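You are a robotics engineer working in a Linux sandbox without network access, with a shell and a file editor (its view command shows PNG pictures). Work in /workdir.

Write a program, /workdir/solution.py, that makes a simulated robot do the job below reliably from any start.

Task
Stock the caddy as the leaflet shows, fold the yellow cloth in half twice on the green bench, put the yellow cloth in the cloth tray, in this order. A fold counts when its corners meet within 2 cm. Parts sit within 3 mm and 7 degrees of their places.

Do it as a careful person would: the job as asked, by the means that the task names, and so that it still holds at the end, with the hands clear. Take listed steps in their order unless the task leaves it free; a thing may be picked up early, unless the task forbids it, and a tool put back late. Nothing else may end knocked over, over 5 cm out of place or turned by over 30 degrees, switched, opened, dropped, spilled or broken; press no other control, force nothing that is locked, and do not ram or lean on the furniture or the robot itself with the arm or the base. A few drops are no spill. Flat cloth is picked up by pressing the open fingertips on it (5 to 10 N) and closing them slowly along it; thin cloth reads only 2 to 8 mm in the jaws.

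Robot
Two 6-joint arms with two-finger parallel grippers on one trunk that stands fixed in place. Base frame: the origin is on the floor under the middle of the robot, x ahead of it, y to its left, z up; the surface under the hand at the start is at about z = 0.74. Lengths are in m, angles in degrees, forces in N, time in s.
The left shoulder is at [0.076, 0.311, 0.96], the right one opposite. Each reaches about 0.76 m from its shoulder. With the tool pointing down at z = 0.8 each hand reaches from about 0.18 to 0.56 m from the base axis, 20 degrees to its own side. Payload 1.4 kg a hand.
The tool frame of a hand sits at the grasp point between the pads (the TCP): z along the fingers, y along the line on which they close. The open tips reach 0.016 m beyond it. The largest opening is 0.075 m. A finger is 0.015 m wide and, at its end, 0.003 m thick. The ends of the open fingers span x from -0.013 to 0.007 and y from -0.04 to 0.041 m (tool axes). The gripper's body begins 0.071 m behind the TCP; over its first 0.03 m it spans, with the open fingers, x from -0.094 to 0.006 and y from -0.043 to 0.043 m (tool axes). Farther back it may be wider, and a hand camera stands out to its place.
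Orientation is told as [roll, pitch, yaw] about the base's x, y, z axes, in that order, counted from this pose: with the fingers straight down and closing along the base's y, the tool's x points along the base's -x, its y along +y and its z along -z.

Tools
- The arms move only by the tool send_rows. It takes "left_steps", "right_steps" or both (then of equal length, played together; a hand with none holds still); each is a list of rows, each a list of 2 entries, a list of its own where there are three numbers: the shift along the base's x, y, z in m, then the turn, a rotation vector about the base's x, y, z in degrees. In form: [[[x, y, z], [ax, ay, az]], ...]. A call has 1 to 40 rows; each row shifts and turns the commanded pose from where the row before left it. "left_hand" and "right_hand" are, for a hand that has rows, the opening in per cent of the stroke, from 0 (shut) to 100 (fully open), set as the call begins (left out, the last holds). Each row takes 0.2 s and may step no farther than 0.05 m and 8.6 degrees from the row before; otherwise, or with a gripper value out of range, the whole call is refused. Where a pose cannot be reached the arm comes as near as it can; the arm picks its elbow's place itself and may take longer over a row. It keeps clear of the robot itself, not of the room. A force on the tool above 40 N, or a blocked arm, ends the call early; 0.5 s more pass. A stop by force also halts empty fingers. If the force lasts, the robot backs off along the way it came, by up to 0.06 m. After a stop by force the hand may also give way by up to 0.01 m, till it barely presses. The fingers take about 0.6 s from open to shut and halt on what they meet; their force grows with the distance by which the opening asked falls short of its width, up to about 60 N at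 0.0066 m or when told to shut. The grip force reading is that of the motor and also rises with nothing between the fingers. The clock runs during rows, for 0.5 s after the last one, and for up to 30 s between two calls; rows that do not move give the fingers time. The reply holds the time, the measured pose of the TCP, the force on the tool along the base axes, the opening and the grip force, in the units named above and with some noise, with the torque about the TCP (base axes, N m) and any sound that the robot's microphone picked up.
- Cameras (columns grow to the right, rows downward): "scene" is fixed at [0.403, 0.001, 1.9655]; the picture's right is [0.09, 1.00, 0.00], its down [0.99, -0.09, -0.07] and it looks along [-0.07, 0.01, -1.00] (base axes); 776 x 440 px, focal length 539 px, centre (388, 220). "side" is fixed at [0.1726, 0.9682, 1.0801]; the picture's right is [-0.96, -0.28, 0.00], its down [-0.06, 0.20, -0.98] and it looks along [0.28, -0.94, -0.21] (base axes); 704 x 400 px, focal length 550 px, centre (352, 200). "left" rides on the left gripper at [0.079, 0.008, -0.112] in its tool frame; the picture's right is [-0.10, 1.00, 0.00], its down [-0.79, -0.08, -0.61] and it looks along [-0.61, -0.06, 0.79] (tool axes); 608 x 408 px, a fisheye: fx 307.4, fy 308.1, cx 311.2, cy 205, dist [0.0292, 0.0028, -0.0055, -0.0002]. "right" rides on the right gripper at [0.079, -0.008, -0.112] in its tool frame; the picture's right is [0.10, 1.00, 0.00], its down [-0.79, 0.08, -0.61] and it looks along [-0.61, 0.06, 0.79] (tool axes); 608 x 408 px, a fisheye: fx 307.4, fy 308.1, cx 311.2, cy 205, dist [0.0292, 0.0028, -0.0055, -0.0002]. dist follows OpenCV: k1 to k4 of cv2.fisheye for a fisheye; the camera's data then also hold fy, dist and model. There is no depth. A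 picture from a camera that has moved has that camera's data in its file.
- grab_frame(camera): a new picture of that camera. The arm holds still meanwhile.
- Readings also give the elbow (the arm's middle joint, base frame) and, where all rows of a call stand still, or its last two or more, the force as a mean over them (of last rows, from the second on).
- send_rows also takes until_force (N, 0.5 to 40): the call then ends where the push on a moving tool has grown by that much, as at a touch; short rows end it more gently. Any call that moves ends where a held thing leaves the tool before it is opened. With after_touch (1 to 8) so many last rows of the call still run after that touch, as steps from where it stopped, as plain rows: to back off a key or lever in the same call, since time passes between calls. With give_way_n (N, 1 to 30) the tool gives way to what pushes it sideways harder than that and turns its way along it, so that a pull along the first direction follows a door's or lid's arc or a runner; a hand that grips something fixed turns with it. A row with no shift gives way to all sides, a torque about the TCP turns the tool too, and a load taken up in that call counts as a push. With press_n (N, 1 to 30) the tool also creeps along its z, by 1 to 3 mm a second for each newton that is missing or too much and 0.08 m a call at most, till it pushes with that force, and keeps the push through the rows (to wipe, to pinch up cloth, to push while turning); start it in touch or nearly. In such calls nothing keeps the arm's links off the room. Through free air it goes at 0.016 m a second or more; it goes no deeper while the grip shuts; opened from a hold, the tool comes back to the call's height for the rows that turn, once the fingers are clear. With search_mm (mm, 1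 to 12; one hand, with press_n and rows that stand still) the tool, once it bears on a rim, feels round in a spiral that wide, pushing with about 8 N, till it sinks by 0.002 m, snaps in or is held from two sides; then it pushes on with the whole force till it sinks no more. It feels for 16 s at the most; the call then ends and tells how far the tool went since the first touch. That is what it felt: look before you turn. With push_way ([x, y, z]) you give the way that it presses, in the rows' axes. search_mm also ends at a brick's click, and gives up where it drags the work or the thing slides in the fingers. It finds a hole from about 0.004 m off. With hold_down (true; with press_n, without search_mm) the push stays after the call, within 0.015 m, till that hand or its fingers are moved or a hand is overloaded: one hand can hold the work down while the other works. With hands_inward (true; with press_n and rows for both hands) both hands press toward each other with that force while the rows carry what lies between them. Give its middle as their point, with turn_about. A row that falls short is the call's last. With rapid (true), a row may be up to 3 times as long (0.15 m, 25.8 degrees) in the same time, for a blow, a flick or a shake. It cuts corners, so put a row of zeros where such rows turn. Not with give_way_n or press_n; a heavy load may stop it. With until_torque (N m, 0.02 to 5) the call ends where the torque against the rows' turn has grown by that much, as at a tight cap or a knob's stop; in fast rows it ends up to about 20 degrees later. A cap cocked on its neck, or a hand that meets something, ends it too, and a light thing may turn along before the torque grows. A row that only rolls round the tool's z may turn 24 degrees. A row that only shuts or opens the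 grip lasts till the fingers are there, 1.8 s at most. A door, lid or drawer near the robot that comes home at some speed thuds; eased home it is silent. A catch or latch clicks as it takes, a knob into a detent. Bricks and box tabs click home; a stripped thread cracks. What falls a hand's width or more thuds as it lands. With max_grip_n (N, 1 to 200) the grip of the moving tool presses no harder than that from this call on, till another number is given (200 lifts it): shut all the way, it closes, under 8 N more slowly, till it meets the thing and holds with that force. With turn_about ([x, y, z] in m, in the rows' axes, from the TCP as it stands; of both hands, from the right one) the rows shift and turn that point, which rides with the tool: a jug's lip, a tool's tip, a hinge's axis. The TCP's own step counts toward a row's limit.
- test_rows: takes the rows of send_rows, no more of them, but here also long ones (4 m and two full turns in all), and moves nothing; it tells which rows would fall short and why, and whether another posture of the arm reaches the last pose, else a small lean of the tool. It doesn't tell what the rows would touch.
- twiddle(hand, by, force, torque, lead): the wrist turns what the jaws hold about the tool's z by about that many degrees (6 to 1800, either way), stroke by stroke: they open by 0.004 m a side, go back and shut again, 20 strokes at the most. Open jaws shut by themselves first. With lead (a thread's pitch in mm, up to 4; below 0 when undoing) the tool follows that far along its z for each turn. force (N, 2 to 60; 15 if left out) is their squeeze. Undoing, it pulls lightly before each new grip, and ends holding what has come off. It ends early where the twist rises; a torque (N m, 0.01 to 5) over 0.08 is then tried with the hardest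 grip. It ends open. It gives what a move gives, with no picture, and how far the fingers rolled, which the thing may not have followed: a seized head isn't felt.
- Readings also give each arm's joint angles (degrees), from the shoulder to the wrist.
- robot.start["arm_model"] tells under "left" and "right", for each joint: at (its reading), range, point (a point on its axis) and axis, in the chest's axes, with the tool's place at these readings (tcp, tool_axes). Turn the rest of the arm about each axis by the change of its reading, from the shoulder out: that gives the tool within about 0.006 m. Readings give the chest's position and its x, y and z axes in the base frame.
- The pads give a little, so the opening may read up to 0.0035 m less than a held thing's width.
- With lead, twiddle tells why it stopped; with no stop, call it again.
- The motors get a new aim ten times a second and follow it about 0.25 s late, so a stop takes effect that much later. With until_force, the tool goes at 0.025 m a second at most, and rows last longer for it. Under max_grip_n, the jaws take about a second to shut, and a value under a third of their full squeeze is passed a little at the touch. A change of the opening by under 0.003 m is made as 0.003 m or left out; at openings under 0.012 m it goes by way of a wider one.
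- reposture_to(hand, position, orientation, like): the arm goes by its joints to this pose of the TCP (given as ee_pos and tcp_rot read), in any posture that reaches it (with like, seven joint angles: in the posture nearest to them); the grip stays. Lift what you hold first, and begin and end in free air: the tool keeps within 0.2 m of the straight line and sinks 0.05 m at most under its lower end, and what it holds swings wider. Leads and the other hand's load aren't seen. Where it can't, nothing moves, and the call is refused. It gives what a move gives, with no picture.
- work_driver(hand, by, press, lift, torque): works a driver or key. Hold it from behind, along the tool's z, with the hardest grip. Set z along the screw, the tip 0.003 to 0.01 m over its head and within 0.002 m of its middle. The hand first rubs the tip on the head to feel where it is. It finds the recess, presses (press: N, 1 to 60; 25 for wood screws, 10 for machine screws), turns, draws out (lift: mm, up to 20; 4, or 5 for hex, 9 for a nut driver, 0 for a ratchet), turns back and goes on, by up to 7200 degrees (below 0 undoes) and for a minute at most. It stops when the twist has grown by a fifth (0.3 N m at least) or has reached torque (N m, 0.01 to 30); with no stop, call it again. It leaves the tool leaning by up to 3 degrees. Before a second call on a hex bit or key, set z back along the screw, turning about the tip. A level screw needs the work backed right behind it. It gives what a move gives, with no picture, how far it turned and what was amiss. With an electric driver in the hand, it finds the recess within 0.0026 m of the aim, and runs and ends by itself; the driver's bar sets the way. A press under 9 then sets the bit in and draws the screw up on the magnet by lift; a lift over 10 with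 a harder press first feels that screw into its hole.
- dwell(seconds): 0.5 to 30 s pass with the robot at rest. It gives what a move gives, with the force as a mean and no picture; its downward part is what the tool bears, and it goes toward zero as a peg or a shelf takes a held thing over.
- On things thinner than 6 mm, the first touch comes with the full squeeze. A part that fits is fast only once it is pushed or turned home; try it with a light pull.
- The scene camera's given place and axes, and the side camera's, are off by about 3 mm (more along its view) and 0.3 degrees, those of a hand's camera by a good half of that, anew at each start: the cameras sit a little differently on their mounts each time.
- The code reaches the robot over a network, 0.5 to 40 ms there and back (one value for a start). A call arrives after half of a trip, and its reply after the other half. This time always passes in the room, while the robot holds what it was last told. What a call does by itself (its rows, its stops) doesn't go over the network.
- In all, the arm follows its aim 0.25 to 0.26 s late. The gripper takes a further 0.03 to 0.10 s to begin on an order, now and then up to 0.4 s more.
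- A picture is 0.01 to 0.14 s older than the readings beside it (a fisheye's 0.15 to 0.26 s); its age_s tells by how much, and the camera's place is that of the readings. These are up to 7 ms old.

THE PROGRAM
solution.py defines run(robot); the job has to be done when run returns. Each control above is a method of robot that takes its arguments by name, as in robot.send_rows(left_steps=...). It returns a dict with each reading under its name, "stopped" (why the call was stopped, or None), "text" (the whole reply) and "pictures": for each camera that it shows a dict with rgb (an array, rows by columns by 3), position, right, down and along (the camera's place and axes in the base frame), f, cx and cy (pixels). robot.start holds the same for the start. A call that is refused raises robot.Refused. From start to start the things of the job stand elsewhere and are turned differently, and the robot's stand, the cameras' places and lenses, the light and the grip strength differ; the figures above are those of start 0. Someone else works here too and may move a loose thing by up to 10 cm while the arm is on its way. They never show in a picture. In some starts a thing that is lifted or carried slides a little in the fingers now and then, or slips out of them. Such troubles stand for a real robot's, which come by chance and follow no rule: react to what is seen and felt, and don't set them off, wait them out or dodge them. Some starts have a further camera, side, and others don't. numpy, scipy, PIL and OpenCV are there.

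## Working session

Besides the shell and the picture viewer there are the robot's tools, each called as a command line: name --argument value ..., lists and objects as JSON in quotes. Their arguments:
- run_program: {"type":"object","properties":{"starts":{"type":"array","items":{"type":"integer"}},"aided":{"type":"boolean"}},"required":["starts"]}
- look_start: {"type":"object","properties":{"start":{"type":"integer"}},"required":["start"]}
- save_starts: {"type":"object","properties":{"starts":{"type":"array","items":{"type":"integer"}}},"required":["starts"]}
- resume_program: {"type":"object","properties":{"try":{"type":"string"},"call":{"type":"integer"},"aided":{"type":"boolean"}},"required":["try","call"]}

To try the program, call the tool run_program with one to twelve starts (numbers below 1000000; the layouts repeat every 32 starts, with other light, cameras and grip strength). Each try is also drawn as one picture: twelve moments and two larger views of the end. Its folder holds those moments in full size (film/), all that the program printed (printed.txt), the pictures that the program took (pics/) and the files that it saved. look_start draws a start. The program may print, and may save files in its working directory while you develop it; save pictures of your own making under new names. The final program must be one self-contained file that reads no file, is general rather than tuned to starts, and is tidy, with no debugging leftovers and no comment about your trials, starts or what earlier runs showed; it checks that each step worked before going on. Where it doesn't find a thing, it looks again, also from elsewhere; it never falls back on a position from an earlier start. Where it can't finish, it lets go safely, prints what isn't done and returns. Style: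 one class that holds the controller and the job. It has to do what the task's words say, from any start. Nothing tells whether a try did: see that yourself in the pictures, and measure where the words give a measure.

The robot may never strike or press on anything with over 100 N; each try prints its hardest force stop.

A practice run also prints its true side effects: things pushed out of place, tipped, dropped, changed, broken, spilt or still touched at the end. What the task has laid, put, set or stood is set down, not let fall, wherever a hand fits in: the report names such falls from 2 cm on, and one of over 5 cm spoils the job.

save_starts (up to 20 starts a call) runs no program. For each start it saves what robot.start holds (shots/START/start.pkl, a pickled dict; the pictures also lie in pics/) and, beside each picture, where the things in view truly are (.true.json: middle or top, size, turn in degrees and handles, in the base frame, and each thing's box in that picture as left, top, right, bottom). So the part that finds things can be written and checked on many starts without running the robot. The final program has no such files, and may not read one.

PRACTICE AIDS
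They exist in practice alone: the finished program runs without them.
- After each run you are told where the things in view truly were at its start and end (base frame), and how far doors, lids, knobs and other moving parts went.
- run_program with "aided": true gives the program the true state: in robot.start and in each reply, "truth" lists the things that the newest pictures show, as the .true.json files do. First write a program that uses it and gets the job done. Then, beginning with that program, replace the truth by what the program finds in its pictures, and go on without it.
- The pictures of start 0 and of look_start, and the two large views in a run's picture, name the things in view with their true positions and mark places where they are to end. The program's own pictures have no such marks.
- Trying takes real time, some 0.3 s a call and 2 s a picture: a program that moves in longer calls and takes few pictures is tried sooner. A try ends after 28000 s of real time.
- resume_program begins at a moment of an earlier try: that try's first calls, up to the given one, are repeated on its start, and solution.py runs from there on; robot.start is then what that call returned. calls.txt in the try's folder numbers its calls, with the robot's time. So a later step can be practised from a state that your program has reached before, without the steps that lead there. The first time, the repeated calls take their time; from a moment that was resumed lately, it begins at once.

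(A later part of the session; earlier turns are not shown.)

```bash
cd /workdir/src; cat d_caddy.py; cd ..; ls; ls dev; cat src/build.sh; cat dev/dbg.py dev/x4.py dev/x2.py
```

```text
    # ---- finding the things

    def look_from_above(self):
        """Parks the arms and brings all that the scene camera shows up to date."""
        self.park(*HANDS)
        seen = self.look("scene")
        for name in KINDS:
            if name in self.things and name not in seen and self.things[name].parent is None:
                self.find(name, within=0.14) or self.find(name)
            elif name not in self.things:
                self.find(name)
            if name == "tray" and self.leaflet is None:
                self.leaflet = find_leaflet(self.view, self.bodies())
                mask_out(self.view, [] if self.leaflet is None else [self.leaflet])
        self.overview = self.view

    def search_for(self, name):
        """Finds a thing that is not where it was: from above, then with a hand from several sides."""
        hand = "right" if name == "tray" else "left"
        last = self.frame(name)[:3, 3] if name in self.things else None
        if name in ITEMS:
            self.things.pop(name, None)
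        if not self.children(hand):
            self.look_from_above()
            if name in self.view.seen or name in ITEMS and self.find(name, lying=True):
                return
        places = [] if last is None else [(last, 0.0), (last, 0.35), (last, -0.35)]
        places += [(SHOULDER[hand] + reach * heading_vector(angle * DEG), 0.0)
                   for reach in (0.3, 0.5) for angle in (30, 0, -20 if hand == "right" else -30)]
        for place, side in places:
            if name in self.peer(hand, place, side) or self.find(name) or name in ITEMS and self.find(name, lying=True):
                return
        raise RuntimeError(f"the {name} is nowhere to be seen")

    def confirm(self, hand, name):
        """Looks with a hand. True if the thing is where it was thought, False if it had to be found anew."""
        lying = not self.upright(name)
        if name in self.look(hand):
            quality = self.view.seen[name].quality
            return name not in ITEMS or quality > 0.7 or not self.find(name, 0.015, lying, better_than=quality + 0.1)
        if not self.find(name, 0.14, lying):
            self.search_for(name)
        return False

    def upright(self, name):
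        return self.frame(name)[2, 2] > 0.9

    # ---- choosing how to hold an item

    def socket(self, name):
        return self.frame("caddy") @ pose(np.r_[ITEMS[name].socket, FLOOR] * MM)

    @staticmethod
    def width(name, grasp):
        """An item's width between the fingers, which grasp it at this pose in its own frame."""
        kind = ITEMS[name]
        return 2 * (kind.half.max() if kind.round else abs(grasp[:2, 1]) @ kind.half)

    def best_placing(self, name, seat, grasp, obstacles):
        """The least strain with which a grasp sets an item on a seat, and the item's turn about its axis for that."""
        spins = [pose(rotation=rot_z(angle * DEG)) for angle in range(0, 360, 10 if ITEMS[name].round else 180)]
        strains = [strain_of("left", seat @ spin @ grasp, self.width(name, grasp) + 8 * MM, obstacles) for spin in spins]
        return min(strains), spins[np.argmin(strains)]

    @staticmethod
    def grasps(name, upright):
        """Groups of grasps in an item's frame, which hold it alike but for its symmetry, each with its strain."""
        kind = ITEMS[name]
        for hold, (tilt, back) in itertools.product(kind.holds, UPRIGHT_GRASPS if upright else LYING_GRASPS):
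            for headings in [np.arange(0, 360, 10)] if kind.round else [(0, 180), (90, 270)]:
                group = [pose((hold * UP - back * np.sign(tilt) * heading_vector(heading * DEG)) * MM,
                              leaning(heading * DEG, tilt * DEG)) for heading in headings]
                if hand_distance(apply(inv(group[0]), kind.points), STROKE).min() > 2 * MM:
                    yield group, (((tilt - 12) / 35) ** 2 if upright else (back / 8) ** 2) + abs(hold - kind.holds[0]) / 8

    def plan(self, name, start, seat):
        """The least strain with which an item goes from start to seat in one grasp, and that grasp."""
        obstacles = self.obstacles(name)
        best = Bag(strain=np.inf, grasp=None, seat=seat)
        for group, strain in self.grasps(name, min(start[2, 2], seat[2, 2]) > 0.9):
            if strain < best.strain:
                strain += self.best_placing(name, seat, group[0], obstacles)[0]
            if strain < best.strain:
                opening = self.width(name, group[0]) + 16 * MM
                strains = [strain + strain_of("left", start @ grasp, opening, obstacles) for grasp in group]
                if min(strains) < best.strain:
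                    best.strain, best.grasp = min(strains), group[np.argmin(strains)]
        return best

    def free_spots(self, name):
        """A few places on the bench, apart from each other, where the left hand has room to set an item down."""
        places = lattice(np.arange(0.2, 0.7, 0.02), np.arange(-0.2, 0.7, 0.02))
        room = np.minimum(room_map(self.overview, "bench")(places) + 0.025, 0.1)
        room = np.minimum(room, cKDTree(self.obstacles(name)[:, :2]).query(places)[0])
        reach = norm(places - SHOULDER["left"][:2], axis=1)
        merit = np.where((room > 0.055) & (places[:, 0] > 0.25) & (reach < 0.5), room - 0.3 * abs(reach - 0.36), -1)
        spots = []
        while len(spots) < 3 and merit.max() > -1:
            spots.append(np.r_[places[merit.argmax()], 0])
            merit[norm(places - spots[-1][:2], axis=1) < 0.1] = -1
        return spots

    def stopovers(self, name, lying=False):
        """Poses on the bench, each with the strain that it takes to get the item from there into its socket."""
        options = []
        for spot in self.free_spots(name):
            standing = [shifted(frame, spot) for frame in resting(ITEMS[name], False)[::4]]
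            standing = [(seat, self.plan(name, seat, self.socket(name)).strain) for seat in standing]
            if lying:
                seat, strain = min(standing, key=lambda option: option[1])
                laid = [shifted(frame, spot) for frame in resting(ITEMS[name], True)[::3]]
                standing = [(frame, strain + self.plan(name, frame, seat).strain) for frame in laid]
            options += [option for option in standing if option[1] < np.inf]
        return options

    def route(self, name):
        """The next move of an item: into its socket if that is easy, else to a stopover on the bench."""
        start = self.frame(name)
        direct = self.plan(name, start, self.socket(name))
        moves = [(direct.strain, Bag(grasp=direct.grasp, seat=None))] if self.upright(name) else []
        for lying in (False,) if self.upright(name) else (False, True):
            if min((strain for strain, _ in moves), default=np.inf) > (8 if self.upright(name) else 30):
                for seat, onward in self.stopovers(name, lying):
                    move = self.plan(name, start, seat)
                    moves.append((move.strain + onward + 4, move))
        strain, move = min(moves, key=lambda option: option[0], default=(np.inf, None))
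        if strain == np.inf:
            raise RuntimeError(f"there is no way to take hold of the {name}")
        return move

    # ---- stocking the caddy

    def held(self, name):
        """The left tool's pose in the frame of an item."""
        return inv(self.frame(name)) @ self.frame("left")

    def pick(self, name, grasp):
        """Takes an item off the bench. False if it has moved meanwhile, so that the grasp must be chosen anew."""
        def goal(height):
            return shifted(self.frame(name) @ grasp, height * UP)

        width, planned = self.width(name, grasp), goal(0)
        self.grip({"left": width + 16 * MM})
        self.travel({"left": goal(0.075)})
        for height in (0.04, 0.0):
            if not self.confirm("left", name) or norm(goal(0)[:3, 3] - planned[:3, 3]) > 0.012:
                return False
            self.move({"left": goal(height)}, pace=0.015)
        for _ in range(3):
            if name not in self.look("left"):
                raise RuntimeError(f"the {name} is not between the fingers")
            if norm(goal(0)[:3, 3] - self.frame("left")[:3, 3]) < 3.5 * MM:
                break
            self.move({"left": goal(0)})
        self.grip({"left": 0}, force=ITEMS[name].squeeze, rows=5)
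        if not 0.7 * width - 2 * MM < self.arms["left"].gap < width + 5 * MM:
            raise RuntimeError(f"the fingers did not close on the {name}")
        self.attach(name, "left")
        closing = self.held(name)[:3, 1]
        self.things[name].local[1, 3] -= apply(inv(self.held(name)), self.held(name)[2, 3] * UP)[1]
        self.loosen(name, np.diag(np.square([0.5 * MM] * 3 + [1.5 * DEG] * 2 + [2 * DEG * (not ITEMS[name].round)]))
                    + np.outer(*[np.r_[closing * 2 * MM, 0, 0, 0]] * 2))
        self.look("left")
        self.move({"left": shifted(self.frame("left"), 0.03 * UP)}, pace=0.015)
        self.check_hold(name)
        return True

    def check_hold(self, name):
        """Looks with the left hand, makes sure that it still holds the item, and gives the names of the things seen."""
        for _ in range(2):
            seen = self.look("left")
            if name in seen and self.arms["left"].gap > ITEMS[name].half.min():
                return seen
        raise RuntimeError(f"the {name} has slipped")

    def let_go(self, name, parent, seat):
        """Opens the fingers from an item that rests on a seat, and draws them up."""
        self.grip({"left": self.width(name, self.held(name)) + 8 * MM}, rows=3)
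        self.enter(name, parent, seat, resting_doubt(seat, (0.7 if parent else 3) * MM, 1 * DEG))
        self.move({"left": shifted(self.frame("left"), 0.06 * UP)}, pace=0.015)
        if name not in self.look("left") and name not in self.look("left"):
            raise RuntimeError(f"the {name} did not stay where it was put")

    def set_down(self, name, seat=None):
        """Sets the held item on the bench, by default where it is easiest to carry on from."""
        options = [(seat, 0)] if seat is not None else self.stopovers(name) or self.stopovers(name, lying=True)
        placings = [(*self.best_placing(name, seat, self.held(name), self.obstacles()), seat, onward)
                    for seat, onward in options]
        strain, spin, seat, _ = min(placings, key=lambda placing: placing[0] + placing[3], default=[np.inf] * 4)
        if strain == np.inf:
            raise RuntimeError(f"there is no room to set the {name} down")
        self.travel({"left": shifted(seat @ spin, 0.03 * UP) @ self.held(name)})
        for height in (0.008, -0.002):
            self.check_hold(name)
            self.move({"left": shifted(seat @ spin, height * UP) @ self.held(name)}, pace=0.008)
        self.check_hold(name)
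        self.let_go(name, None, shifted(seat @ spin, (self.frame(name) - seat)[:3, 3] * (1, 1, 0)))

    def insert(self, name):
        """Puts the held item into its socket, or on the bench if the socket cannot be reached with this hold."""
        def lower(height, pace):
            self.move({"left": shifted(self.socket(name) @ spin, height * UP) @ self.held(name)}, pace=pace)
            if "caddy" not in self.check_hold(name) and "caddy" not in self.check_hold(name):
                raise RuntimeError("the caddy has been moved")
            return apply(inv(self.socket(name)), self.frame(name)[:3, 3])

        depth = (RIM - FLOOR) * MM
        strain, spin = self.best_placing(name, self.socket(name), self.held(name), self.obstacles())
        if strain == np.inf:
            return self.set_down(name)
        self.travel({"left": shifted(self.socket(name) @ spin, (depth + 0.03) * UP) @ self.held(name)})
        if not self.confirm("left", "caddy"):
            return
        for _ in range(8):
            if norm(lower(depth + 0.005, 0.012)[:2]) < 4 * MM and lower(depth - 0.009, 0.006)[2] < depth - 0.005:
                break
            lower(depth + 0.015, 0.012)
        else:
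            raise RuntimeError(f"the {name} does not enter its socket")
        if not any(lower(-push, 0.008)[2] < 2.5 * MM for push in (0.002, 0.005, 0.008)):
            raise RuntimeError(f"the {name} does not reach the bottom of its socket")
        self.let_go(name, "caddy", self.socket(name) @ spin)

    def stocked(self, name):
        return name in self.things and self.things[name].parent == "caddy"

    def regain(self, name):
        """After a setback: lifts the hand clear, and finds out whether it still holds the item or where that is."""
        holding = self.children("left") and self.arms["left"].gap > ITEMS[name].half.min()
        if not holding:
            self.grip({"left": min(self.arms["left"].gap + 12 * MM, STROKE)})
        self.move({"left": shifted(self.frame("left"), 0.035 * UP)}, pace=0.015)
        if holding:
            return
        self.enter(name, "caddy", self.socket(name), resting_doubt(self.socket(name), 0.7 * MM, 1 * DEG))
        self.peer("left", self.socket(name)[:3, 3])
        if not convincing(self.view.seen.get(name), 0.5):
            self.search_for(name)

    def stock(self, name):
        """Brings an item into its socket from wherever it is."""
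        upset = False
        for _ in range(8):
            try:
                if upset:
                    upset = False
                    self.regain(name)
                if name not in self.things:
                    self.search_for(name)
                if self.stocked(name):
                    return True
                if self.children("left"):
                    self.insert(name)
                    continue
                move = self.route(name)
                if self.pick(name, move.grasp) and move.seat is not None:
                    self.set_down(name, move.seat)
            except RuntimeError as trouble:
                print(f"{name}: {trouble}")
                upset = True
        return self.stocked(name) and not upset

    def stock_caddy(self):
        """Stocks the caddy in the leaflet's steps. Within a step the far sockets come first, which leaves most room."""
        self.look_from_above()
        for name in KINDS:
            if name not in self.things:
                self.search_for(name)
        for side in (0.3, -0.3):
            self.peer("left", self.frame("caddy")[:3, 3], side)
        for step in LEAFLET_STEPS:
            for name in sorted(step, key=lambda name: -norm(self.socket(name)[:2, 3] - SHOULDER["left"][:2])):
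                if not self.stock(name):
                    raise RuntimeError(f"the {name} is not in the caddy")
__pycache__
dev
pics
runs
shots
solution.py
src
start0
v
V0.pkl
V1.pkl
akin.py
an7.pkl
an7.py
an7b.py
armarm.py
armfit.py
armfit2.py
ba.py
col.py
cv.py
dbg.py
e1.py
e2.py
e3.py
e_cloth_21.txt
e_cloth_23.txt
e_cloth_28.txt
e_cloth_flip.txt
e_cloth_mid.txt
e_cloth_old.txt
e_cloth_z.txt
expbase.py
geo.py
kin.py
lay.py
lay2.py
main.py
mk.py
mk21.py
models0.py
mont.py
ov.py
ovm.py
pv.py
queue.txt
r1.py
show.py
sm.sh
snap23.py
snaps
sol23.py
t1.py
t1.sh
t1_flip.txt
t2.py
t3.sh
t_cl.py
t_cplan.py
t_det.py
t_far.py
t_map.py
t_plan.py
tones.pkl
tones.py
tones2.py
tones3.py
v_.py
var.py
vis0.py
x1.py
x2.py
x3.py
x4.py
x5.py
yawchk.py
#!/bin/bash
cd /workdir/src; cat a_*.py b_*.py $(ls c_*.py d_*.py e_*.py f_*.py 2>/dev/null) > ../dev/main.py
cat ../dev/main.py $(for f in "$@"; do echo ../dev/$f; done) > ../solution.py


import pickle,time,traceback
np.set_printoptions(precision=1,suppress=True,linewidth=220)
TN={'caddy':'caddy','tray':'cloth tray','tissue pack':'blue tissue pack','dropper bottle':'dropper bottle','air blower':'red air blower','finger cot jar':'finger cot jar','swab tube':'swab tube','inspection torch':'purple inspection torch'}
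LOG=[]
_print=print
def note(*a): LOG.append(' '.join(map(str,a)))
def print(*a,**k): note('PRINT',*a);_print(*[str(x)[:150] for x in a])
class Tap:
    def __init__(s,robot): s.r=robot;s.start=robot.start;s.Refused=robot.Refused;s.log=[('start',{},robot.start)];s.truth={};s.time=0;s.n=0
    def __getattr__(s,k):
        def f(**kw):
            r=getattr(s.r,k)(**kw);s.log.append((k,kw,r));s.time=r.get('time',s.time);s.n+=1
            for t in r.get('truth') or []:
                if t['name']!='cloth tray' or 'top' in t: s.truth[t['name']]=t
            if k!='test_rows':
                ex=[l for l in r['text'].split('\n') if k!='grab_frame' and (not l.startswith(('left_','right_','chest','time','left joints','right joints')))]
                if ex or r['stopped']: note('    TEXT',k,r['stopped'],ex)
            return r
        return f
class Dbg(Job):
    def say(s,*a): note('[%d %.0f]'%(s.robot.n,s.robot.time),*a)
    def measure(s,camera,name,extra=None):
        f=Job.measure(s,camera,name,extra)
        if f is not None: s.notes.append('%s%s %.2f/%.2f/%.1f'%(name[:3],'' if name in s.view.seen else '!',f.edges,f.quality,f.surprise))
        return f
    notes=[]
    def look(s,camera):
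        s.notes=[];t=time.time();r=Job.look(s,camera);s.say('look',camera,'%.1fs'%(time.time()-t),'; '.join(s.notes))
        s.robot.log.append(('state',dict(camera=camera,eye=s.eye(camera),frames={n:s.frame(n) for n in [*HANDS,*s.things]},seen=r,leaflet=s.leaflet,gap={h:s.arms[h].gap for h in HANDS},parents={n:t.parent for n,t in s.things.items()}),None));return r
    def find(s,name,*a,**k):
        s.notes=[];r=Job.find(s,name,*a,**k);s.say('find',name,a,k,r,s.frame(name)[:3,3]*1000 if r else '',s.notes);return r
    def follow(s,paths,**kw):
        Job.follow(s,paths,**kw)
        if VERBOSE: s.say('  move',*['%s %s err %s'%(h,s.frame(h)[:3,3]*1000,(s.frame(h)[:3,3]-forward(h,p[-1])[:3,3])*1000) for h,p in paths.items()])
    def terr(s,n):
        t=s.robot.truth.get(TN[n])
        if t is None: return None
        return (apply(s.frame(n),KINDS[n].height/2*UP)-t.get('centre',t.get('top')))*1000
VERBOSE=False
def run(robot):
    tap=Tap(robot);j=Dbg(tap)
    try: experiment(j)
    except Exception as e: note(traceback.format_exc());_print('EXC',repr(e)[:200])
    finally: pickle.dump(tap.log,open('log.pkl','wb'));open('log.txt','w').write('\n'.join(LOG)+'\n')
def cl(j,tag,*cams):
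    if cams:
        for c in (*(cams if tag in('pinched','lifted') and j.folds else cams[:1]),*(['scene'] if tag in('over',) else [])): j.robot.grab_frame(camera=c)
    t=j.robot.truth.get('yellow cloth');c=np.array(t['own_corners'])*1000
    ex=[]
    if tag in('touch','pinched'):
        for h in cams:
            tip=apply(j.frame(h),TIP)*1000;y=j.frame(h)[:3,1]
            ex+=[h[0],tip.round().astype(int).tolist(),'roll %.1f'%(y[2]/DEG),'d',((c-tip)@y).round().astype(int).tolist()]
    j.say('CLOTH',tag,c.round().astype(int).tolist(),*ex,'top',t.get('top_z'))
    r=lambda v:v.round().astype(int).tolist()
    ctr=np.array(t['centre'])*1000
    if tag=='survey' and j.folds==1:
        R=rot_z(bearing(ctr-c.mean(0)));print('F1',r((c[0]-c[3])@R),r((c[1]-c[2])@R))
    if j.folds==2 or tag=='FOLD2':
        R=rot_z(bearing(ctr-c.mean(0))+np.pi/4)
        (print if tag in('FOLD2','TRAY') else note)('  S',tag,[r((x-c.mean(0))@R) for x in c],round(max(norm(a-b) for a in c for b in c)),'top',t.get('top_z'))
    return c
Dbg.cl=cl
VAR={}
def experiment(j):
    for h in HANDS: j.take_aim(h)
    j.look_from_above()
    c=cl(j,'start');V=VAR[min(VAR,key=lambda k:norm(j.scene_pose[:3,3]-k))];P.update(V);note('VAR',V)
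    for side in (.3,-.4): j.peer('left',j.frame('caddy')[:3,3],side)
    j.survey_cloth()
    for side in (.25,-.25): j.peer('right',j.corners().mean(0),side);j.sight_cloth()
    j.fold();j.fold();j.stow_cloth()
    j.look_from_above();cl(j,'TRAY')
def wrapm(name):
    f=getattr(Job,name)
    def g(s,*a,**k):
        t=time.time()
        try: r=f(s,*a,**k)
        except RuntimeError as e: s.say('<<',name,a[:1],'FAILED',e);raise
        if name=='route': s.say('== route',a[0],'tilt %.0f'%(np.arccos(-r.grasp[2,2])/DEG),None if r.seat is None else r.seat[:3,3]*1000,'%.1fs'%(time.time()-t))
        else: s.say('<<',name,a[:1],r,'gap %.1f'%(1000*s.arms['left'].gap))
        return r
    setattr(Dbg,name,g)
for n in ('route','pick','insert','set_down','regain','search_for','let_go'): wrapm(n)
_ch=Dbg.check_hold
def ch(s,n):
    r=_ch(s,n);e=apply(inv(s.socket(n)),s.frame(n)[:3,3])*1000
    if norm(e)<60: s.say('     at',n,e,'tip %.1f'%(np.arccos(min(1,s.frame(n)[2,2]))/DEG),'F',s.arms['left'].force)
    return r
Dbg.check_hold=ch
def experiment(j):
    for h in HANDS: j.take_aim(h)
    j.stock_caddy()
    j.look_from_above()
    print('STOCKED',sum(n in j.view.seen and j.stocked(n) for n in ITEMS))
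```

```bash
cd /workdir/dev; cat sm.sh mk.py pv.py; W=250 ./sm.sh 30 "CLOTH|PINCH|PLAN|SLIDE|HERE|VAR|TEXT" 3 35 10 7 42
```

```text
#!/bin/bash
r=$1; pat=$2; shift; shift
for s in "$@"; do echo == $s; grep -E "$pat" /workdir/runs/0${r}_start$s/log.txt | sed 's/CLOTH //; s/, /,/g; s/  */ /g; s/^\[\([0-9]*\) [0-9]*\]/\1/' | cut -c1-${W:-230}; done
A={};B=dict(relief=(None,(.033,.25),None));C=dict(firm=(200,15,200),g=(25,15,25));D=dict(relief=((.033,.25),(.033,.25),None),firm=(200,25,200))
c=dict(holds=((90,.012,.025),));m=dict(holds=((90,.012,.05),))
V={7:A,39:{**B,**c},29:{**C,**c},61:D,3:{**A,**c},35:{**B,**m},26:C,58:{**D,**m},10:{**B},42:{**C,**m},19:{**A,**m},51:{**D,**c}}
print(V)
from ov import *
o=eval('dict(%s)'%(sys.argv[2] if len(sys.argv)>2 else ''));ims=[];W=o.get('w',324)
for run,ms in eval(sys.argv[1]):
    n=0;tr=None
    for k,kw,r in load(run):
        if k not in('state','start'): n+=1
        if k=='grab_frame' and (ms(n,kw['camera']) if callable(ms) else n in ms):
            p=r['pictures'][kw['camera']];im=p['rgb']
            if kw['camera'] in('scene','side'):
                c=[t for t in r.get('truth') or [] if t['name']=='yellow cloth'];c=np.array(c[0]['centre']) if c else np.array([.42,-.08,.74])
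                u=geo.proj(p,c);s=o.get('s',.3)*p['f']/norm(c-p['position']);M=np.array([[W/2/s,0,W/2-u[0]*W/2/s],[0,W/2/s,W*.336-u[1]*W/2/s]])
                im=cv2.warpAffine(im,M,(W,int(W*.671)),flags=cv2.INTER_CUBIC)
            else:
                if 'crop' in o: x=o['crop'];im=im[x[1]:x[3],x[0]:x[2]]
                im=cv2.resize(im,(W,int(W*.671)),interpolation=cv2.INTER_AREA)
            im=np.ascontiguousarray((255*(im/255.)**.8).astype(np.uint8));cv2.putText(im,'%s %d %s'%(run,n,kw['camera'][:2]),(3,14),0,.45,(255,255,255),1);ims.append(im)
geo.save(geo.grid(ims[:o.get('n',24)],1300//W),'a');print(len(ims))
== 3
4 start [[326,181,741],[321,-115,741],[617,-104,741],[622,163,741]] top 0.765
VAR {'holds': ((90,0.012,0.025),)}
16 survey [[326,181,741],[321,-115,741],[617,-104,741],[622,163,741]] top 0.765
16 HERE 10.9 [474.2 29.4] -1 [303.4 284.8]
16 SLIDE 4.2 [460. 40.] 10
23 survey [[287,163,741],[335,-127,741],[617,-87,741],[579,209,741]] top 0.75
23 HERE 4.6 [459.1 38.6] 8 [302.9 300.7]
23 PLAN 4.6 1 [340.3 21.7] [15,15]
37 touch [[287,163,741],[333,-127,741],[619,-85,741],[579,209,741]] l [436,176,742] roll -0.5 d [-150,-146,143,146] r [478,-98,743] roll -0.5 d [151,147,-142,-145] top 0.747
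39 PINCH left soft 2.5 firm 2.1 [-2.6 -1.5 12.6] right soft 2.7 firm 2.3 [-0.9 2. 11.6]
40 pinched [[326,179,741],[356,-119,741],[603,-91,741],[565,206,741]] l [438,179,742] roll 0.0 d [-111,-127,122,129] r [482,-99,743] roll -1.1 d [116,127,-121,-125] top 0.76
44 lifted [[480,207,774],[533,-86,752],[549,-99,776],[494,194,766]] top 0.906
47 laid [[433,200,741],[504,-91,742],[487,-110,743],[449,186,741]] top 0.757
52 survey [[434,199,741],[505,-91,742],[488,-109,743],[450,186,741]] top 0.755
52 HERE inf [404.9 31.9] -79 [321. 149.6]
52 SLIDE 5.5 [480. 20.] 0
59 survey [[336,97,741],[634,90,742],[647,69,743],[352,111,741]] top 0.755
59 HERE 3.9 [488.1 23.2] -5 [318.7 150.3]
59 PLAN 3.9 1 [365.2 -6.8] [35,35]
73 touch [[337,97,741],[634,94,742],[648,73,743],[354,110,741]] l [494,86,745] roll 0.0 d [-157,139,155,-141] r [485,-36,742] roll -0.5 d [158,-139,-154,142] top 0.755
75 PINCH left soft 2.5 firm 2.1 [-0.8 -1. 16.7] right soft 2.9 firm 2.5 [-2.7 1.9 15.1]
77 pinched [[357,86,741],[617,97,742],[624,84,743],[374,98,741]] l [493,86,745] roll -0.1 d [-136,123,130,-120] r [484,-37,742] roll -0.3 d [136,-123,-131,120] top 0.757
82 lifted [[506,17,741],[544,12,741],[554,43,757],[517,63,774]] top 0.901
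85 laid [[478,20,741],[540,7,741],[504,63,744],[480,81,741]] top 0.771
 TEXT send_rows None ["right hand out of reach,approached as far as the arm can: row 1 (row 1: the arm can't take that pose from this posture; short by 0.0 m and 3.0 degrees)"]
== 35
4 start [[326,182,741],[321,-114,741],[617,-104,741],[622,163,741]] top 0.765
VAR {'relief': (None,(0.033,0.25),None),'holds': ((90,0.012,0.05),)}
16 survey [[326,182,741],[321,-114,741],[617,-104,741],[622,163,741]] top 0.765
16 HERE 13.7 [472.4 31. ] -1 [302.7 289.3]
16 SLIDE 4.7 [460. 40.] 10
23 survey [[285,163,741],[332,-126,741],[618,-84,741],[577,211,741]] top 0.746
23 HERE 4.7 [456.5 43. ] 9 [301.3 298.5]
23 PLAN 4.7 1 [367.5 29.6] [15,15]
37 touch [[284,163,741],[332,-126,741],[620,-81,741],[575,213,741]] l [433,180,739] roll -0.3 d [-150,-146,146,146] r [476,-92,745] roll -0.4 d [152,148,-144,-143] top 0.745
39 PINCH left soft 2.6 firm 2.3 [ 0.4 -2.5 11.1] right soft 2.6 firm 2.3 [-3.3 1.6 14.2]
40 pinched [[300,168,741],[358,-126,741],[602,-87,741],[559,209,741]] l [431,182,739] roll -0.6 d [-132,-119,128,130] r [480,-92,745] roll -1.2 d [140,125,-122,-123] top 0.761
44 lifted [[509,209,762],[542,-85,750],[561,-96,782],[523,200,768]] top 0.908
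47 laid [[468,203,741],[531,-90,742],[514,-105,743],[475,192,742]] top 0.758
52 survey [[468,203,741],[533,-89,742],[515,-104,743],[475,192,742]] top 0.754
52 HERE inf [430.2 38.2] -78 [314.4 151.2]
52 SLIDE 5.2 [460. 40.] 0
59 survey [[320,122,741],[616,111,742],[627,92,743],[332,125,742]] top 0.754
59 HERE 4.2 [470.6 45.7] -3 [314.3 148.4]
59 PLAN 4.2 1 [348.9 11.1] [35,35]
73 touch [[320,121,741],[617,115,742],[629,95,743],[333,125,742]] l [472,107,741] roll -0.2 d [-153,144,157,-140] r [470,-13,745] roll -0.5 d [155,-142,-154,143] top 0.754
 TEXT send_rows stopped in row 2 (right hand): the held thing left the tool; the commanded pose is now the measured one ['stopped in row 2 (right hand): the held thing left the tool; the commanded pose is now the measured one']
== 10
4 start [[459,70,741],[449,-226,741],[744,-221,741],[754,46,741]] top 0.765
VAR {'relief': (None,(0.033,0.25),None)}
16 survey [[459,70,741],[449,-226,741],[744,-221,741],[754,46,741]] top 0.765
16 HERE inf [604. -88.1] -2 [303.4 284.3]
16 SLIDE 5.9 [ 480. -100.] 0
23 survey [[328,54,741],[322,-242,741],[612,-249,741],[624,48,741]] top 0.744
23 HERE 6.0 [ 475.6 -102.1] -2 [302. 301.3]
23 PLAN 6.0 1 [387. -59.] [15,15]
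37 touch [[328,53,741],[319,-242,741],[611,-252,741],[623,46,741]] l [482,38,742] roll 0.2 d [-155,-156,136,140] r [469,-242,739] roll 0.5 d [154,150,-142,-141] top 0.744
39 PINCH left soft 2.4 firm 2.1 [-3.3 -0.7 12.8] right soft 2.4 firm 2.1 [-2. 2. 10.6]
40 pinched [[344,55,741],[334,-244,741],[564,-262,741],[606,33,741]] l [480,41,741] roll -0.3 d [-136,-138,93,126] r [469,-243,739] roll 0.6 d [137,135,-96,-126] top 0.755
44 lifted [[554,90,760],[544,-208,760],[553,-222,792],[562,75,766]] top 0.908
47 laid [[480,93,741],[506,-202,742],[484,-216,743],[511,79,741]] top 0.759
52 survey [[481,93,741],[506,-202,742],[484,-216,743],[512,79,741]] top 0.758
52 HERE inf [436.8 -64. ] -92 [315.4 149.7]
52 SLIDE 15.7 [ 480. -100.] 0
59 survey [[325,-40,741],[616,-34,741],[632,-57,746],[339,-10,741]] top 0.755
59 HERE 7.8 [ 473.6 -101.2] -7 [317.2 147.5]
59 PLAN 7.8 1 [358.9 -47.8] [35,35]
73 touch [[325,-40,741],[616,-34,741],[633,-56,746],[341,-10,741]] l [479,-41,742] roll -0.2 d [-154,135,154,-141] r [464,-159,741] roll 0.4 d [153,-135,-154,141] top 0.756
 TEXT send_rows stopped in row 2 (left hand): the held thing left the tool; the commanded pose is now the measured one ['stopped in row 2 (left hand): the held thing left the tool; the commanded pose is now the measured one']
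== 7
4 start [[329,161,741],[353,-134,741],[646,-95,741],[625,171,741]] top 0.765
VAR {}
16 survey [[329,161,741],[353,-134,741],[646,-95,741],[625,171,741]] top 0.765
16 HERE 3.7 [488.4 24.7] 4 [300.9 282.7]
16 PLAN 3.7 1 [371.7 -24.3] [15,15]
30 touch [[330,159,741],[350,-138,741],[644,-109,741],[625,173,741]] l [477,160,741] roll -0.3 d [-147,-153,143,148] r [499,-116,741] roll 0.3 d [153,150,-145,-142] top 0.756
32 PINCH left soft 2.5 firm 2.3 [-1.2 -2.6 10.4] right soft 2.5 firm 2.1 [1.6 3. 9.4]
33 pinched [[347,165,741],[365,-134,741],[626,-118,741],[607,180,741]] l [476,163,741] roll -0.2 d [-128,-136,125,132] r [498,-119,741] roll 0.3 d [132,134,-128,-129] top 0.755
37 lifted [[508,133,762],[549,-162,758],[567,-160,765],[538,137,767]] top 0.907
40 laid [[486,134,741],[509,-164,742],[507,-166,743],[492,131,742]] top 0.758
45 survey [[486,134,741],[509,-164,741],[507,-166,743],[492,131,742]] top 0.753
45 HERE inf [428.2 -19.4] -87 [301.6 148.9]
45 SLIDE 4.7 [420. 0.] -10
52 survey [[294,100,741],[587,35,742],[587,32,743],[298,105,742]] top 0.753
52 HERE 3.6 [423.6 -0.9] -14 [302.9 149.3]
52 PLAN 3.6 1 [355.6 -25.1] [35,35]
66 touch [[296,98,741],[588,36,742],[589,34,743],[299,102,742]] l [438,57,743] roll -0.3 d [-148,151,152,-146] r [414,-55,742] roll -0.4 d [153,-146,-147,151] top 0.753
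68 PINCH left soft 3.5 firm 3.0 [-0.1 -3. 15.8] right soft 3.9 firm 3.0 [ 0.7 2.2 15.5]
70 pinched [[316,103,741],[572,42,742],[573,39,743],[319,108,742]] l [441,59,743] roll -0.1 d [-132,131,133,-130] r [413,-57,741] roll -0.3 d [133,-131,-132,131] top 0.759
75 lifted [[538,-2,760],[559,-5,765],[561,-1,773],[534,-1,761]] top 0.912
78 laid [[504,3,741],[506,9,743],[503,13,746],[494,8,741]] top 0.76
84 FOLD2 [[505,3,741],[507,10,743],[503,13,746],[494,8,741]] top 0.76
84 PLAN3 9.6 (45,0,0,0.2,116,0,0)
93 touch [[505,3,741],[507,10,743],[503,13,746],[494,8,741]] r [343,-85,743] roll 6.4 d [183,188,187,176] top 0.76
95 PINCH right soft 3.9 firm 3.2 [-1.3 -1.1 14.7]
96 pinched [[495,-7,741],[497,0,743],[493,2,746],[484,-1,741]] r [348,-82,742] roll 7.9 d [163,168,166,156] top 0.763
98 turned [[371,-76,741],[370,-73,743],[365,-74,746],[360,-78,741]] top 0.811
101 over [[337,-222,763],[337,-221,766],[337,-225,766],[317,-228,746]] top 0.81
103 laid [[366,-264,745],[365,-264,747],[367,-268,751],[354,-281,746]] top 0.774
107 TRAY [[365,-264,745],[364,-264,747],[366,-268,751],[353,-281,746]] top 0.769
== 42
4 start [[459,70,741],[449,-225,741],[744,-220,741],[754,46,741]] top 0.765
VAR {'firm': (200,15,200),'g': (25,15,25),'holds': ((90,0.012,0.05),)}
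16 survey [[459,70,741],[449,-225,741],[744,-220,741],[754,46,741]] top 0.765
16 HERE inf [605.3 -84.4] -2 [303.4 284.1]
16 SLIDE 6.9 [480. -60.] 0
23 survey [[327,88,741],[325,-205,741],[617,-209,741],[623,87,741]] top 0.745
23 HERE 6.4 [477.7 -61.4] -1 [301.2 299. ]
23 PLAN 6.4 1 [358.4 -19.2] [15,15]
37 touch [[327,88,741],[325,-205,741],[617,-209,741],[623,87,741]] l [480,76,744] roll -0.2 d [-153,-151,141,143] r [475,-196,744] roll -0.0 d [155,149,-143,-141] top 0.745
39 PINCH left soft 2.3 firm 2.2 [-0.2 -2.8 14.1] right soft 2.5 firm 2.5 [-2.2 3.2 13.9]
40 pinched [[345,93,741],[338,-206,741],[598,-211,741],[608,87,741]] l [480,80,742] roll -0.1 d [-135,-138,122,128] r [474,-199,743] roll 0.4 d [137,135,-125,-126] top 0.755
44 lifted [[519,129,762],[523,-169,758],[540,-170,765],[539,129,768]] top 0.907
47 laid [[483,130,741],[484,-170,741],[481,-170,743],[489,127,742]] top 0.758
52 survey [[483,130,741],[484,-170,741],[482,-170,743],[489,127,742]] top 0.753
52 HERE inf [416.9 -18.8] -91 [304.7 151.1]
52 SLIDE 19.3 [480. -80.] 0
59 survey [[333,-3,741],[630,-17,741],[631,-19,743],[335,1,742]] top 0.753
59 HERE 6.2 [479.9 -82.1] -4 [303.9 151.6]
59 PLAN 6.2 1 [363.1 -33.6] [35,35]
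73 touch [[336,-2,741],[634,-18,741],[634,-20,743],[339,2,742]] l [488,-22,746] roll 0.2 d [-153,145,145,-150] r [479,-140,745] roll -0.0 d [153,-145,-145,151] top 0.754
75 PINCH left soft 3.5 firm 3.5 [ 0.4 -1.3 17.1] right soft 3.0 firm 3.0 [ 0. 1.5 16.4]
77 pinched [[351,-3,741],[613,-14,741],[614,-16,743],[352,0,742]] l [487,-21,744] roll 0.0 d [-137,126,127,-136] r [480,-140,745] roll -0.3 d [139,-123,-124,138] top 0.757
82 lifted [[537,23,758],[537,16,758],[543,21,768],[522,23,760]] top 0.907
85 laid [[498,28,742],[498,22,745],[496,28,746],[485,30,741]] top 0.762
90 FOLD2 [[500,27,742],[500,22,745],[498,28,746],[487,30,741]] top 0.761
90 PLAN3 9.0 (90,3,0,0.1,98,0,30)
99 touch [[500,27,742],[500,22,745],[498,28,746],[487,30,741]] r [394,-101,744] roll 6.2 d [137,132,138,139] top 0.761
101 PINCH right soft 11.1 firm 6.8 [-3. -0.5 13.5]
102 pinched [[494,19,742],[495,13,745],[492,19,746],[481,21,741]] r [396,-99,743] roll 7.3 d [125,120,126,126] top 0.773
104 turned [[496,-33,743],[501,-36,745],[494,-34,746],[486,-40,741]] top 0.783
107 over [[600,-250,741],[609,-259,745],[605,-257,745],[587,-254,741]] top 0.815
109 laid [[636,-354,747],[640,-366,749],[638,-361,750],[624,-350,745]] top 0.78
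113 TRAY [[636,-353,747],[640,-365,749],[638,-360,750],[624,-350,745]] top 0.772
```

```bash
cd /workdir/dev; python pv.py "[('30:3',range(36,48)),('30:35',range(36,48)),('30:10',range(36,48)),('30:42',range(36,48))]" "w=324,s=.22"
```

```text
16
```

View /workdir/v/a.png

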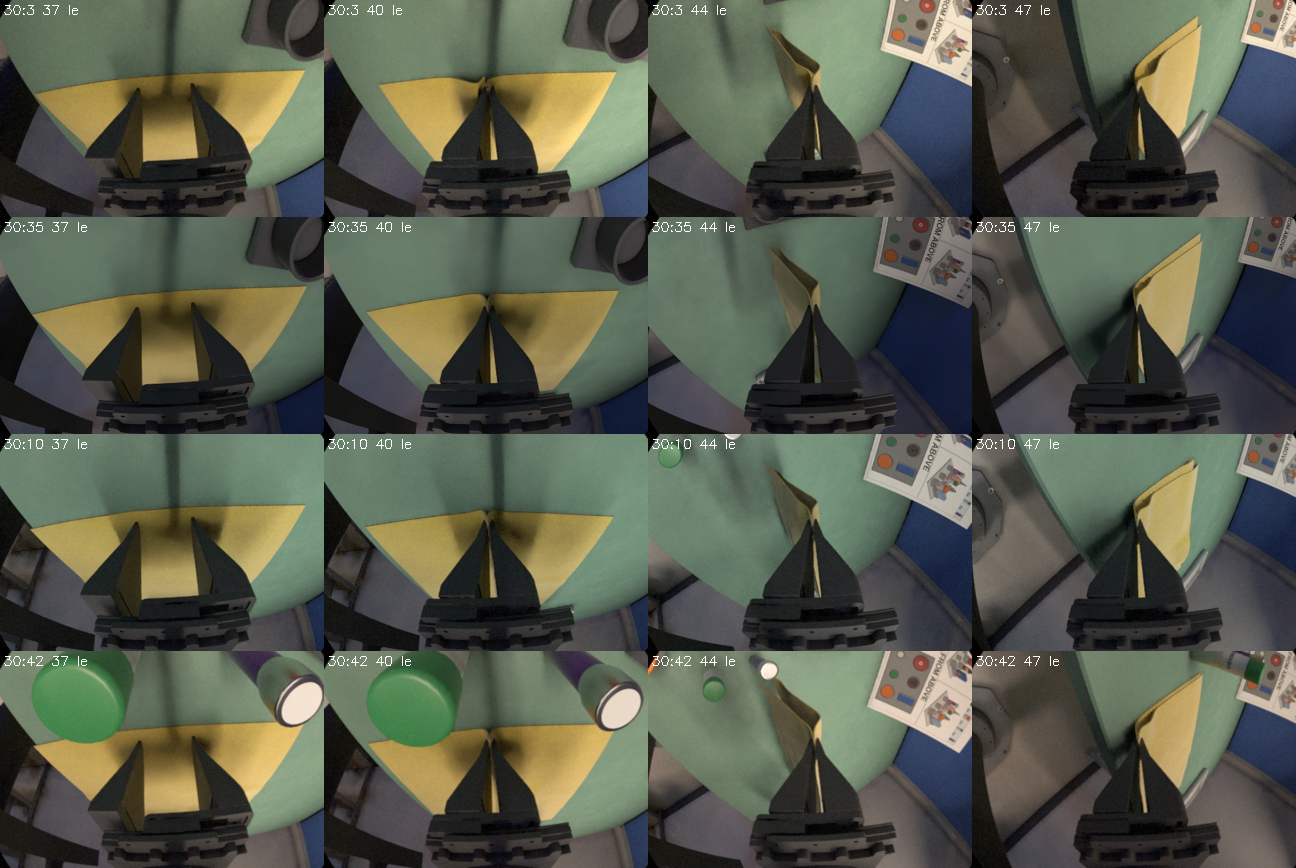

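```bash
cd /workdir/dev; W=200 ./sm.sh 30 "CLOTH (touch|pinched|lifted|laid|turned|over)|PINCH|PLAN" 19 29 26; W=200 ./sm.sh 30 "PINCH|pinched" 39 61 58 51; cat var.py t3.sh; cat t1.py
```

```text
== 19
23 PLAN 3.9 1 [358. -13.6] [15,15]
37 touch [[335,157,741],[338,-138,741],[628,-137,741],[632,161,741]] l [477,146,739] roll 0.2 d [-142,-140,150,155] r [477,-130,743] roll -0.1 d [144,139,-151,-153] top 0.744
39 PINCH left soft 2.6 firm 2.0 [-0.8 -2.6 9.7] right soft 2.6 firm 2.2 [ 0.2 3.2 14.7]
40 pinched [[360,164,741],[348,-135,741],[606,-143,741],[622,155,741]] l [479,149,739] roll 0.7 d [-119,-133,125,143] r [478,-131,743] roll 0.0 d [120,129,-129,-142] top 0.755
44 lifted [[535,136,758],[540,-163,761],[542,-163,768],[546,135,763]] top 0.908
47 laid [[500,139,741],[495,-160,742],[491,-162,743],[504,137,742]] top 0.757
59 PLAN 4.0 1 [359.2 -8.5] [35,35]
73 touch [[364,105,741],[656,40,742],[656,36,743],[366,109,742]] l [500,61,740] roll 0.1 d [-143,156,157,-142] r [474,-54,744] roll -0.2 d [147,-151,-152,147] top 0.749
75 PINCH left soft 3.4 firm 2.7 [-0.7 -2.3 13.1] right soft 2.0 firm 1.9 [-0.5 0.4 16.6]
77 pinched [[388,110,741],[640,40,742],[640,36,743],[388,112,743]] l [501,61,739] roll 0.0 d [-121,140,141,-122] r [473,-55,743] roll -0.1 d [125,-137,-138,125] top 0.759
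82 lifted [[552,19,754],[542,-9,756],[559,-9,765],[534,20,756]] top 0.909
85 laid [[522,36,742],[516,9,746],[508,20,746],[509,36,741]] top 0.765
91 PLAN3 8.2 (90,3,-12,0.2,81,0,20)
100 touch [[523,35,742],[517,7,746],[509,20,746],[511,34,741]] r [374,-84,745] roll 6.3 d [159,131,141,154] top 0.766
102 PINCH right soft 7.7 firm 7.7 [-0.9 -0.6 18.2]
103 pinched [[517,32,742],[512,4,746],[503,14,746],[505,31,741]] r [376,-83,746] roll 6.8 d [151,124,131,147] top 0.766
105 turned [[465,-40,742],[478,-65,746],[465,-62,746],[456,-48,741]] top 0.807
108 over [[477,-185,770],[502,-197,763],[493,-199,761],[467,-188,756]] top 0.806
110 laid [[498,-235,746],[527,-243,750],[519,-250,751],[490,-245,745]] top 0.775
== 29
16 PLAN 3.9 1 [388.8 -68.5] [15,15]
30 touch [[254,60,741],[300,-233,741],[590,-179,741],[548,100,741]] l [395,73,740] roll -0.5 d [-141,-145,150,155] r [438,-199,741] roll 0.4 d [144,141,-154,-152] top 0.757
32 PINCH left soft 2.4 firm 2.2 [ 0.9 -4. 9.4] right soft 2.4 firm 2.2 [-2. 3. 13.]
33 pinched [[272,65,741],[313,-231,741],[570,-192,741],[526,104,741]] l [395,74,740] roll -0.4 d [-123,-132,128,134] r [437,-202,740] roll 0.7 d [122,127,-133,-135] top 0.755
37 lifted [[539,107,763],[585,-188,762],[609,-184,771],[552,109,770]] top 0.91
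40 laid [[505,98,741],[542,-199,741],[539,-199,743],[505,98,743]] top 0.759
52 PLAN 5.0 1 [379. -36.3] [35,35]
66 touch [[288,49,741],[574,-37,741],[573,-39,743],[288,48,743]] l [420,-7,741] roll 0.0 d [-143,156,156,-142] r [382,-119,740] roll 0.7 d [140,-159,-158,140] top 0.747
68 PINCH left soft 3.6 firm 3.6 [-2.6 -0.7 16. ] right soft 4.0 firm 4.0 [-0.7 1.5 14.3]
70 pinched [[304,48,741],[557,-28,741],[556,-30,743],[304,46,743]] l [419,-5,741] roll -0.2 d [-126,138,138,-125] r [383,-120,740] roll 0.3 d [126,-138,-137,126] top 0.761
75 lifted [[578,-22,761],[580,-19,766],[593,-24,772],[562,-17,763]] top 0.912
78 laid [[545,-23,741],[544,-18,744],[536,-10,746],[531,-15,741]] top 0.761
84 PLAN3 10.1 (90,3,0,0.1,120,0,10)
93 touch [[545,-22,741],[544,-18,744],[536,-10,746],[531,-15,741]] r [364,-101,743] roll 6.9 d [138,142,146,139] top 0.761
95 PINCH right soft 3.2 firm 2.8 [-0.4 -0.9 14.8]
96 pinched [[535,-48,741],[534,-46,744],[526,-37,746],[522,-39,741]] r [366,-100,742] roll 7.3 d [108,110,116,112] top 0.761
98 turned [[502,-12,741],[502,-13,745],[490,-17,746],[489,-21,741]] top 0.787
101 over [[573,-239,778],[581,-245,768],[570,-248,774],[559,-247,776]] top 0.807
103 laid [[587,-304,746],[591,-320,750],[578,-318,751],[571,-304,745]] top 0.769
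== 26
23 PLAN 4.9 1 [372.8 -95.1] [15,15]
37 touch [[294,37,741],[327,-254,741],[618,-221,741],[586,76,741]] l [445,50,744] roll 0.3 d [-152,-158,135,143] r [480,-224,741] roll 0.3 d [154,155,-137,-141] top 0.745
39 PINCH left soft 2.6 firm 2.3 [ 1.4 -2.2 13.6] right soft 2.3 firm 2.0 [-1.7 2.7 10.8]
40 pinched [[310,42,741],[342,-256,741],[601,-226,741],[571,72,741]] l [445,52,744] roll 0.3 d [-136,-144,117,127] r [479,-227,741] roll 0.6 d [136,139,-121,-127] top 0.755
44 lifted [[511,64,755],[544,-232,760],[568,-230,768],[528,66,760]] top 0.908
47 laid [[480,63,741],[508,-235,741],[505,-235,743],[485,61,742]] top 0.762
60 PLAN 3.9 1 [370. -51.6] [35,35]
74 touch [[276,46,741],[562,-36,741],[561,-38,743],[278,48,742]] l [416,-3,744] roll 0.1 d [-148,150,149,-147] r [382,-117,742] roll 0.3 d [148,-149,-149,147] top 0.745
76 PINCH left soft 3.6 firm 3.6 [-1.7 0. 15.8] right soft 4.3 firm 4.3 [-0.7 2.3 14.7]
78 pinched [[293,44,741],[545,-31,741],[544,-34,743],[293,45,742]] l [417,-2,744] roll 0.2 d [-132,131,131,-132] r [384,-119,742] roll -0.1 d [134,-129,-128,135] top 0.76
83 lifted [[548,-36,758],[549,-37,759],[572,-41,771],[537,-32,763]] top 0.911
86 laid [[515,-25,743],[516,-24,745],[512,-22,746],[504,-28,741]] top 0.757
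92 PLAN3 9.3 (45,0,0,0.2,111,0,0)
101 touch [[517,-28,743],[518,-26,745],[514,-24,746],[506,-30,741]] r [352,-109,744] roll 6.9 d [182,184,182,171] top 0.759
103 PINCH right soft 3.6 firm 3.0 [-1.8 -1.1 13.7]
104 pinched [[505,-36,743],[505,-36,745],[500,-34,746],[495,-38,741]] r [354,-108,743] roll 7.8 d [166,166,163,156] top 0.759
106 turned [[396,-112,743],[396,-112,745],[391,-113,746],[389,-119,741]] top 0.807
109 over [[332,-280,774],[334,-280,776],[332,-283,777],[324,-286,769]] top 0.806
111 laid [[346,-350,747],[346,-349,749],[347,-354,751],[343,-360,745]] top 0.77
== 39
32 PINCH left soft 2.6 firm 2.1 [ 0.8 -3.6 15.5] right soft 2.3 firm 2.1 [ 1. 3.3 13.9]
33 pinched [[345,162,741],[372,-136,741],[631,-113,741],[607,185,741]] l [482,160,743] roll -0.3 d [-136,-136,124,127] r [506,-117,742] roll -0.2 d [143,135,-125,-120] top 0.755
== 61
== 58
41 PINCH left soft 2.4 firm 2.0 [-2.8 2.1 3.8] right soft 2.4 firm 2.2 [0. 0.2 8.7]
42 pinched [[333,105,741],[293,-191,741],[551,-225,741],[595,71,741]] l [468,74,742] roll 0.5 d [-137,-143,117,127] r [431,-196,744] roll 0.1 d [134,138,-123,-131] top 0.756
== 51
41 PINCH left soft 2.5 firm 2.1 [0.2 0.5 6.9] right soft 2.3 firm 2.1 [0.9 0.9 7.4]
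42 pinched [[362,159,741],[354,-140,741],[613,-143,741],[624,156,741]] l [484,146,742] roll 0.4 d [-122,-130,129,140] r [480,-129,743] roll 0.3 d [120,125,-134,-142] top 0.756
import sys,geo,numpy as np
V=eval(sys.argv[1]);out={}
for i,v in V.items(): out[tuple(float(x) for x in geo.load(i)['pictures']['scene']['position'])]=v
open('v_.py','w').write('VAR='+repr(out)+'\n')
python - <<'F' > /tmp/cmds
V=eval(__import__('subprocess').check_output(['python','mk.py']))
for k,v in V.items(): print('python t1.py "[%d]" "%s"'%(k%32,v))
F
tr '\n' '\0' < /tmp/cmds | xargs -0 -P2 -n1 bash -c | sed 's/\[15, 15\]//;s/\[35, 35\]//;s/, /,/g;s/gap \[[^]]*\]//g;s/  */ /g'
from main import *;import geo,time,sys,main,re
np.set_printoptions(precision=0,suppress=True,linewidth=200)
class R: pass
PTS=np.concatenate([lattice(*np.linspace(*b,4).T)*MM for b in HAND_BOXES]+[SHUT_HAND])
def gap(a,b): return min(hand_distance(apply(inv(x)@y,PTS),.02).min() for x,y in((a,b),(b,a))),norm(apply(a,-WRIST_TO_TCP)-apply(b,-WRIST_TO_TCP))
def rect(f,a,b): return apply(f,[(-a,-b,0),(a,-b,0),(a,b,0),(-a,b,0)])
class J(Job):
    def say(s,*a):
        if a[0][:4]!='HERE': s.out+=' '+' '.join(map(str,a))
    def cl(s,*a): pass
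    def pinch(s,*a): raise StopIteration
    def survey_cloth(s,*a): s.place_cloth(s.C,0);return s.C
    def slide_cloth(s,sl):
        s.C=apply(sl.end@inv(s.cloth_frame(s.C)[0]),s.C);s.say('gap',np.min([gap(a,b) for a,b in zip(*sl.tools.values())],0)*1000)
def one(i):
    r=R();r.start=geo.load(i);j=J(r);T=geo.truth(i);j.out=str(i);j.overview=None
    for n,t in(('caddy','caddy'),('tray','cloth tray')):
        o=T[t];m=o.get('centre',o.get('top'));j.enter(n,None,pose((m[0],m[1],TABLE),rot_z(o['yaw']*DEG)),np.eye(6)*1e-6)
    for n in ITEMS: j.enter(n,'caddy',j.socket(n),np.eye(6)*1e-6)
    v=view_of(r.start['pictures']['scene'],j.tone['scene']);j.leaflet=find_leaflet(v,j.bodies())
    b=T['green bench'];b=np.array(b.get('top',b.get('centre'))[:2])
    j.out+=' e%d'%(1000*b[0]-395)
    main.room_map=lambda *a:(lambda p:(np.array([.395,.605])-abs(p[...,:2]-b)).min(-1))
    j.C=np.array(T['yellow cloth']['own_corners'])[[1,2,3,0]];j.C[:,2]=TABLE
    try:
        for k in(0,1):
            p=j.make_room();j.folds+=1;j.closed_end=p.way
            j.C=rect(p.end@pose((p.way*.07,0,0),rot_z(-p.way*np.pi/2)),(.148,.072)[k],.072)
        try: j.stow_cloth()
        except StopIteration as e: pass
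    except RuntimeError as e: j.say(str(e))
    return j.out
if len(sys.argv)>2: P.update(eval(sys.argv[2]))
for i in eval(sys.argv[1]):
    t=time.time();print(re.sub(r'(\.\d)\d+|np.float64|\.(?=[ \]])',r'\1',one(i)).replace('  ',' ').replace('SLIDE','S').replace('PLAN','P'),'%.0fs'%(time.time()-t))
```

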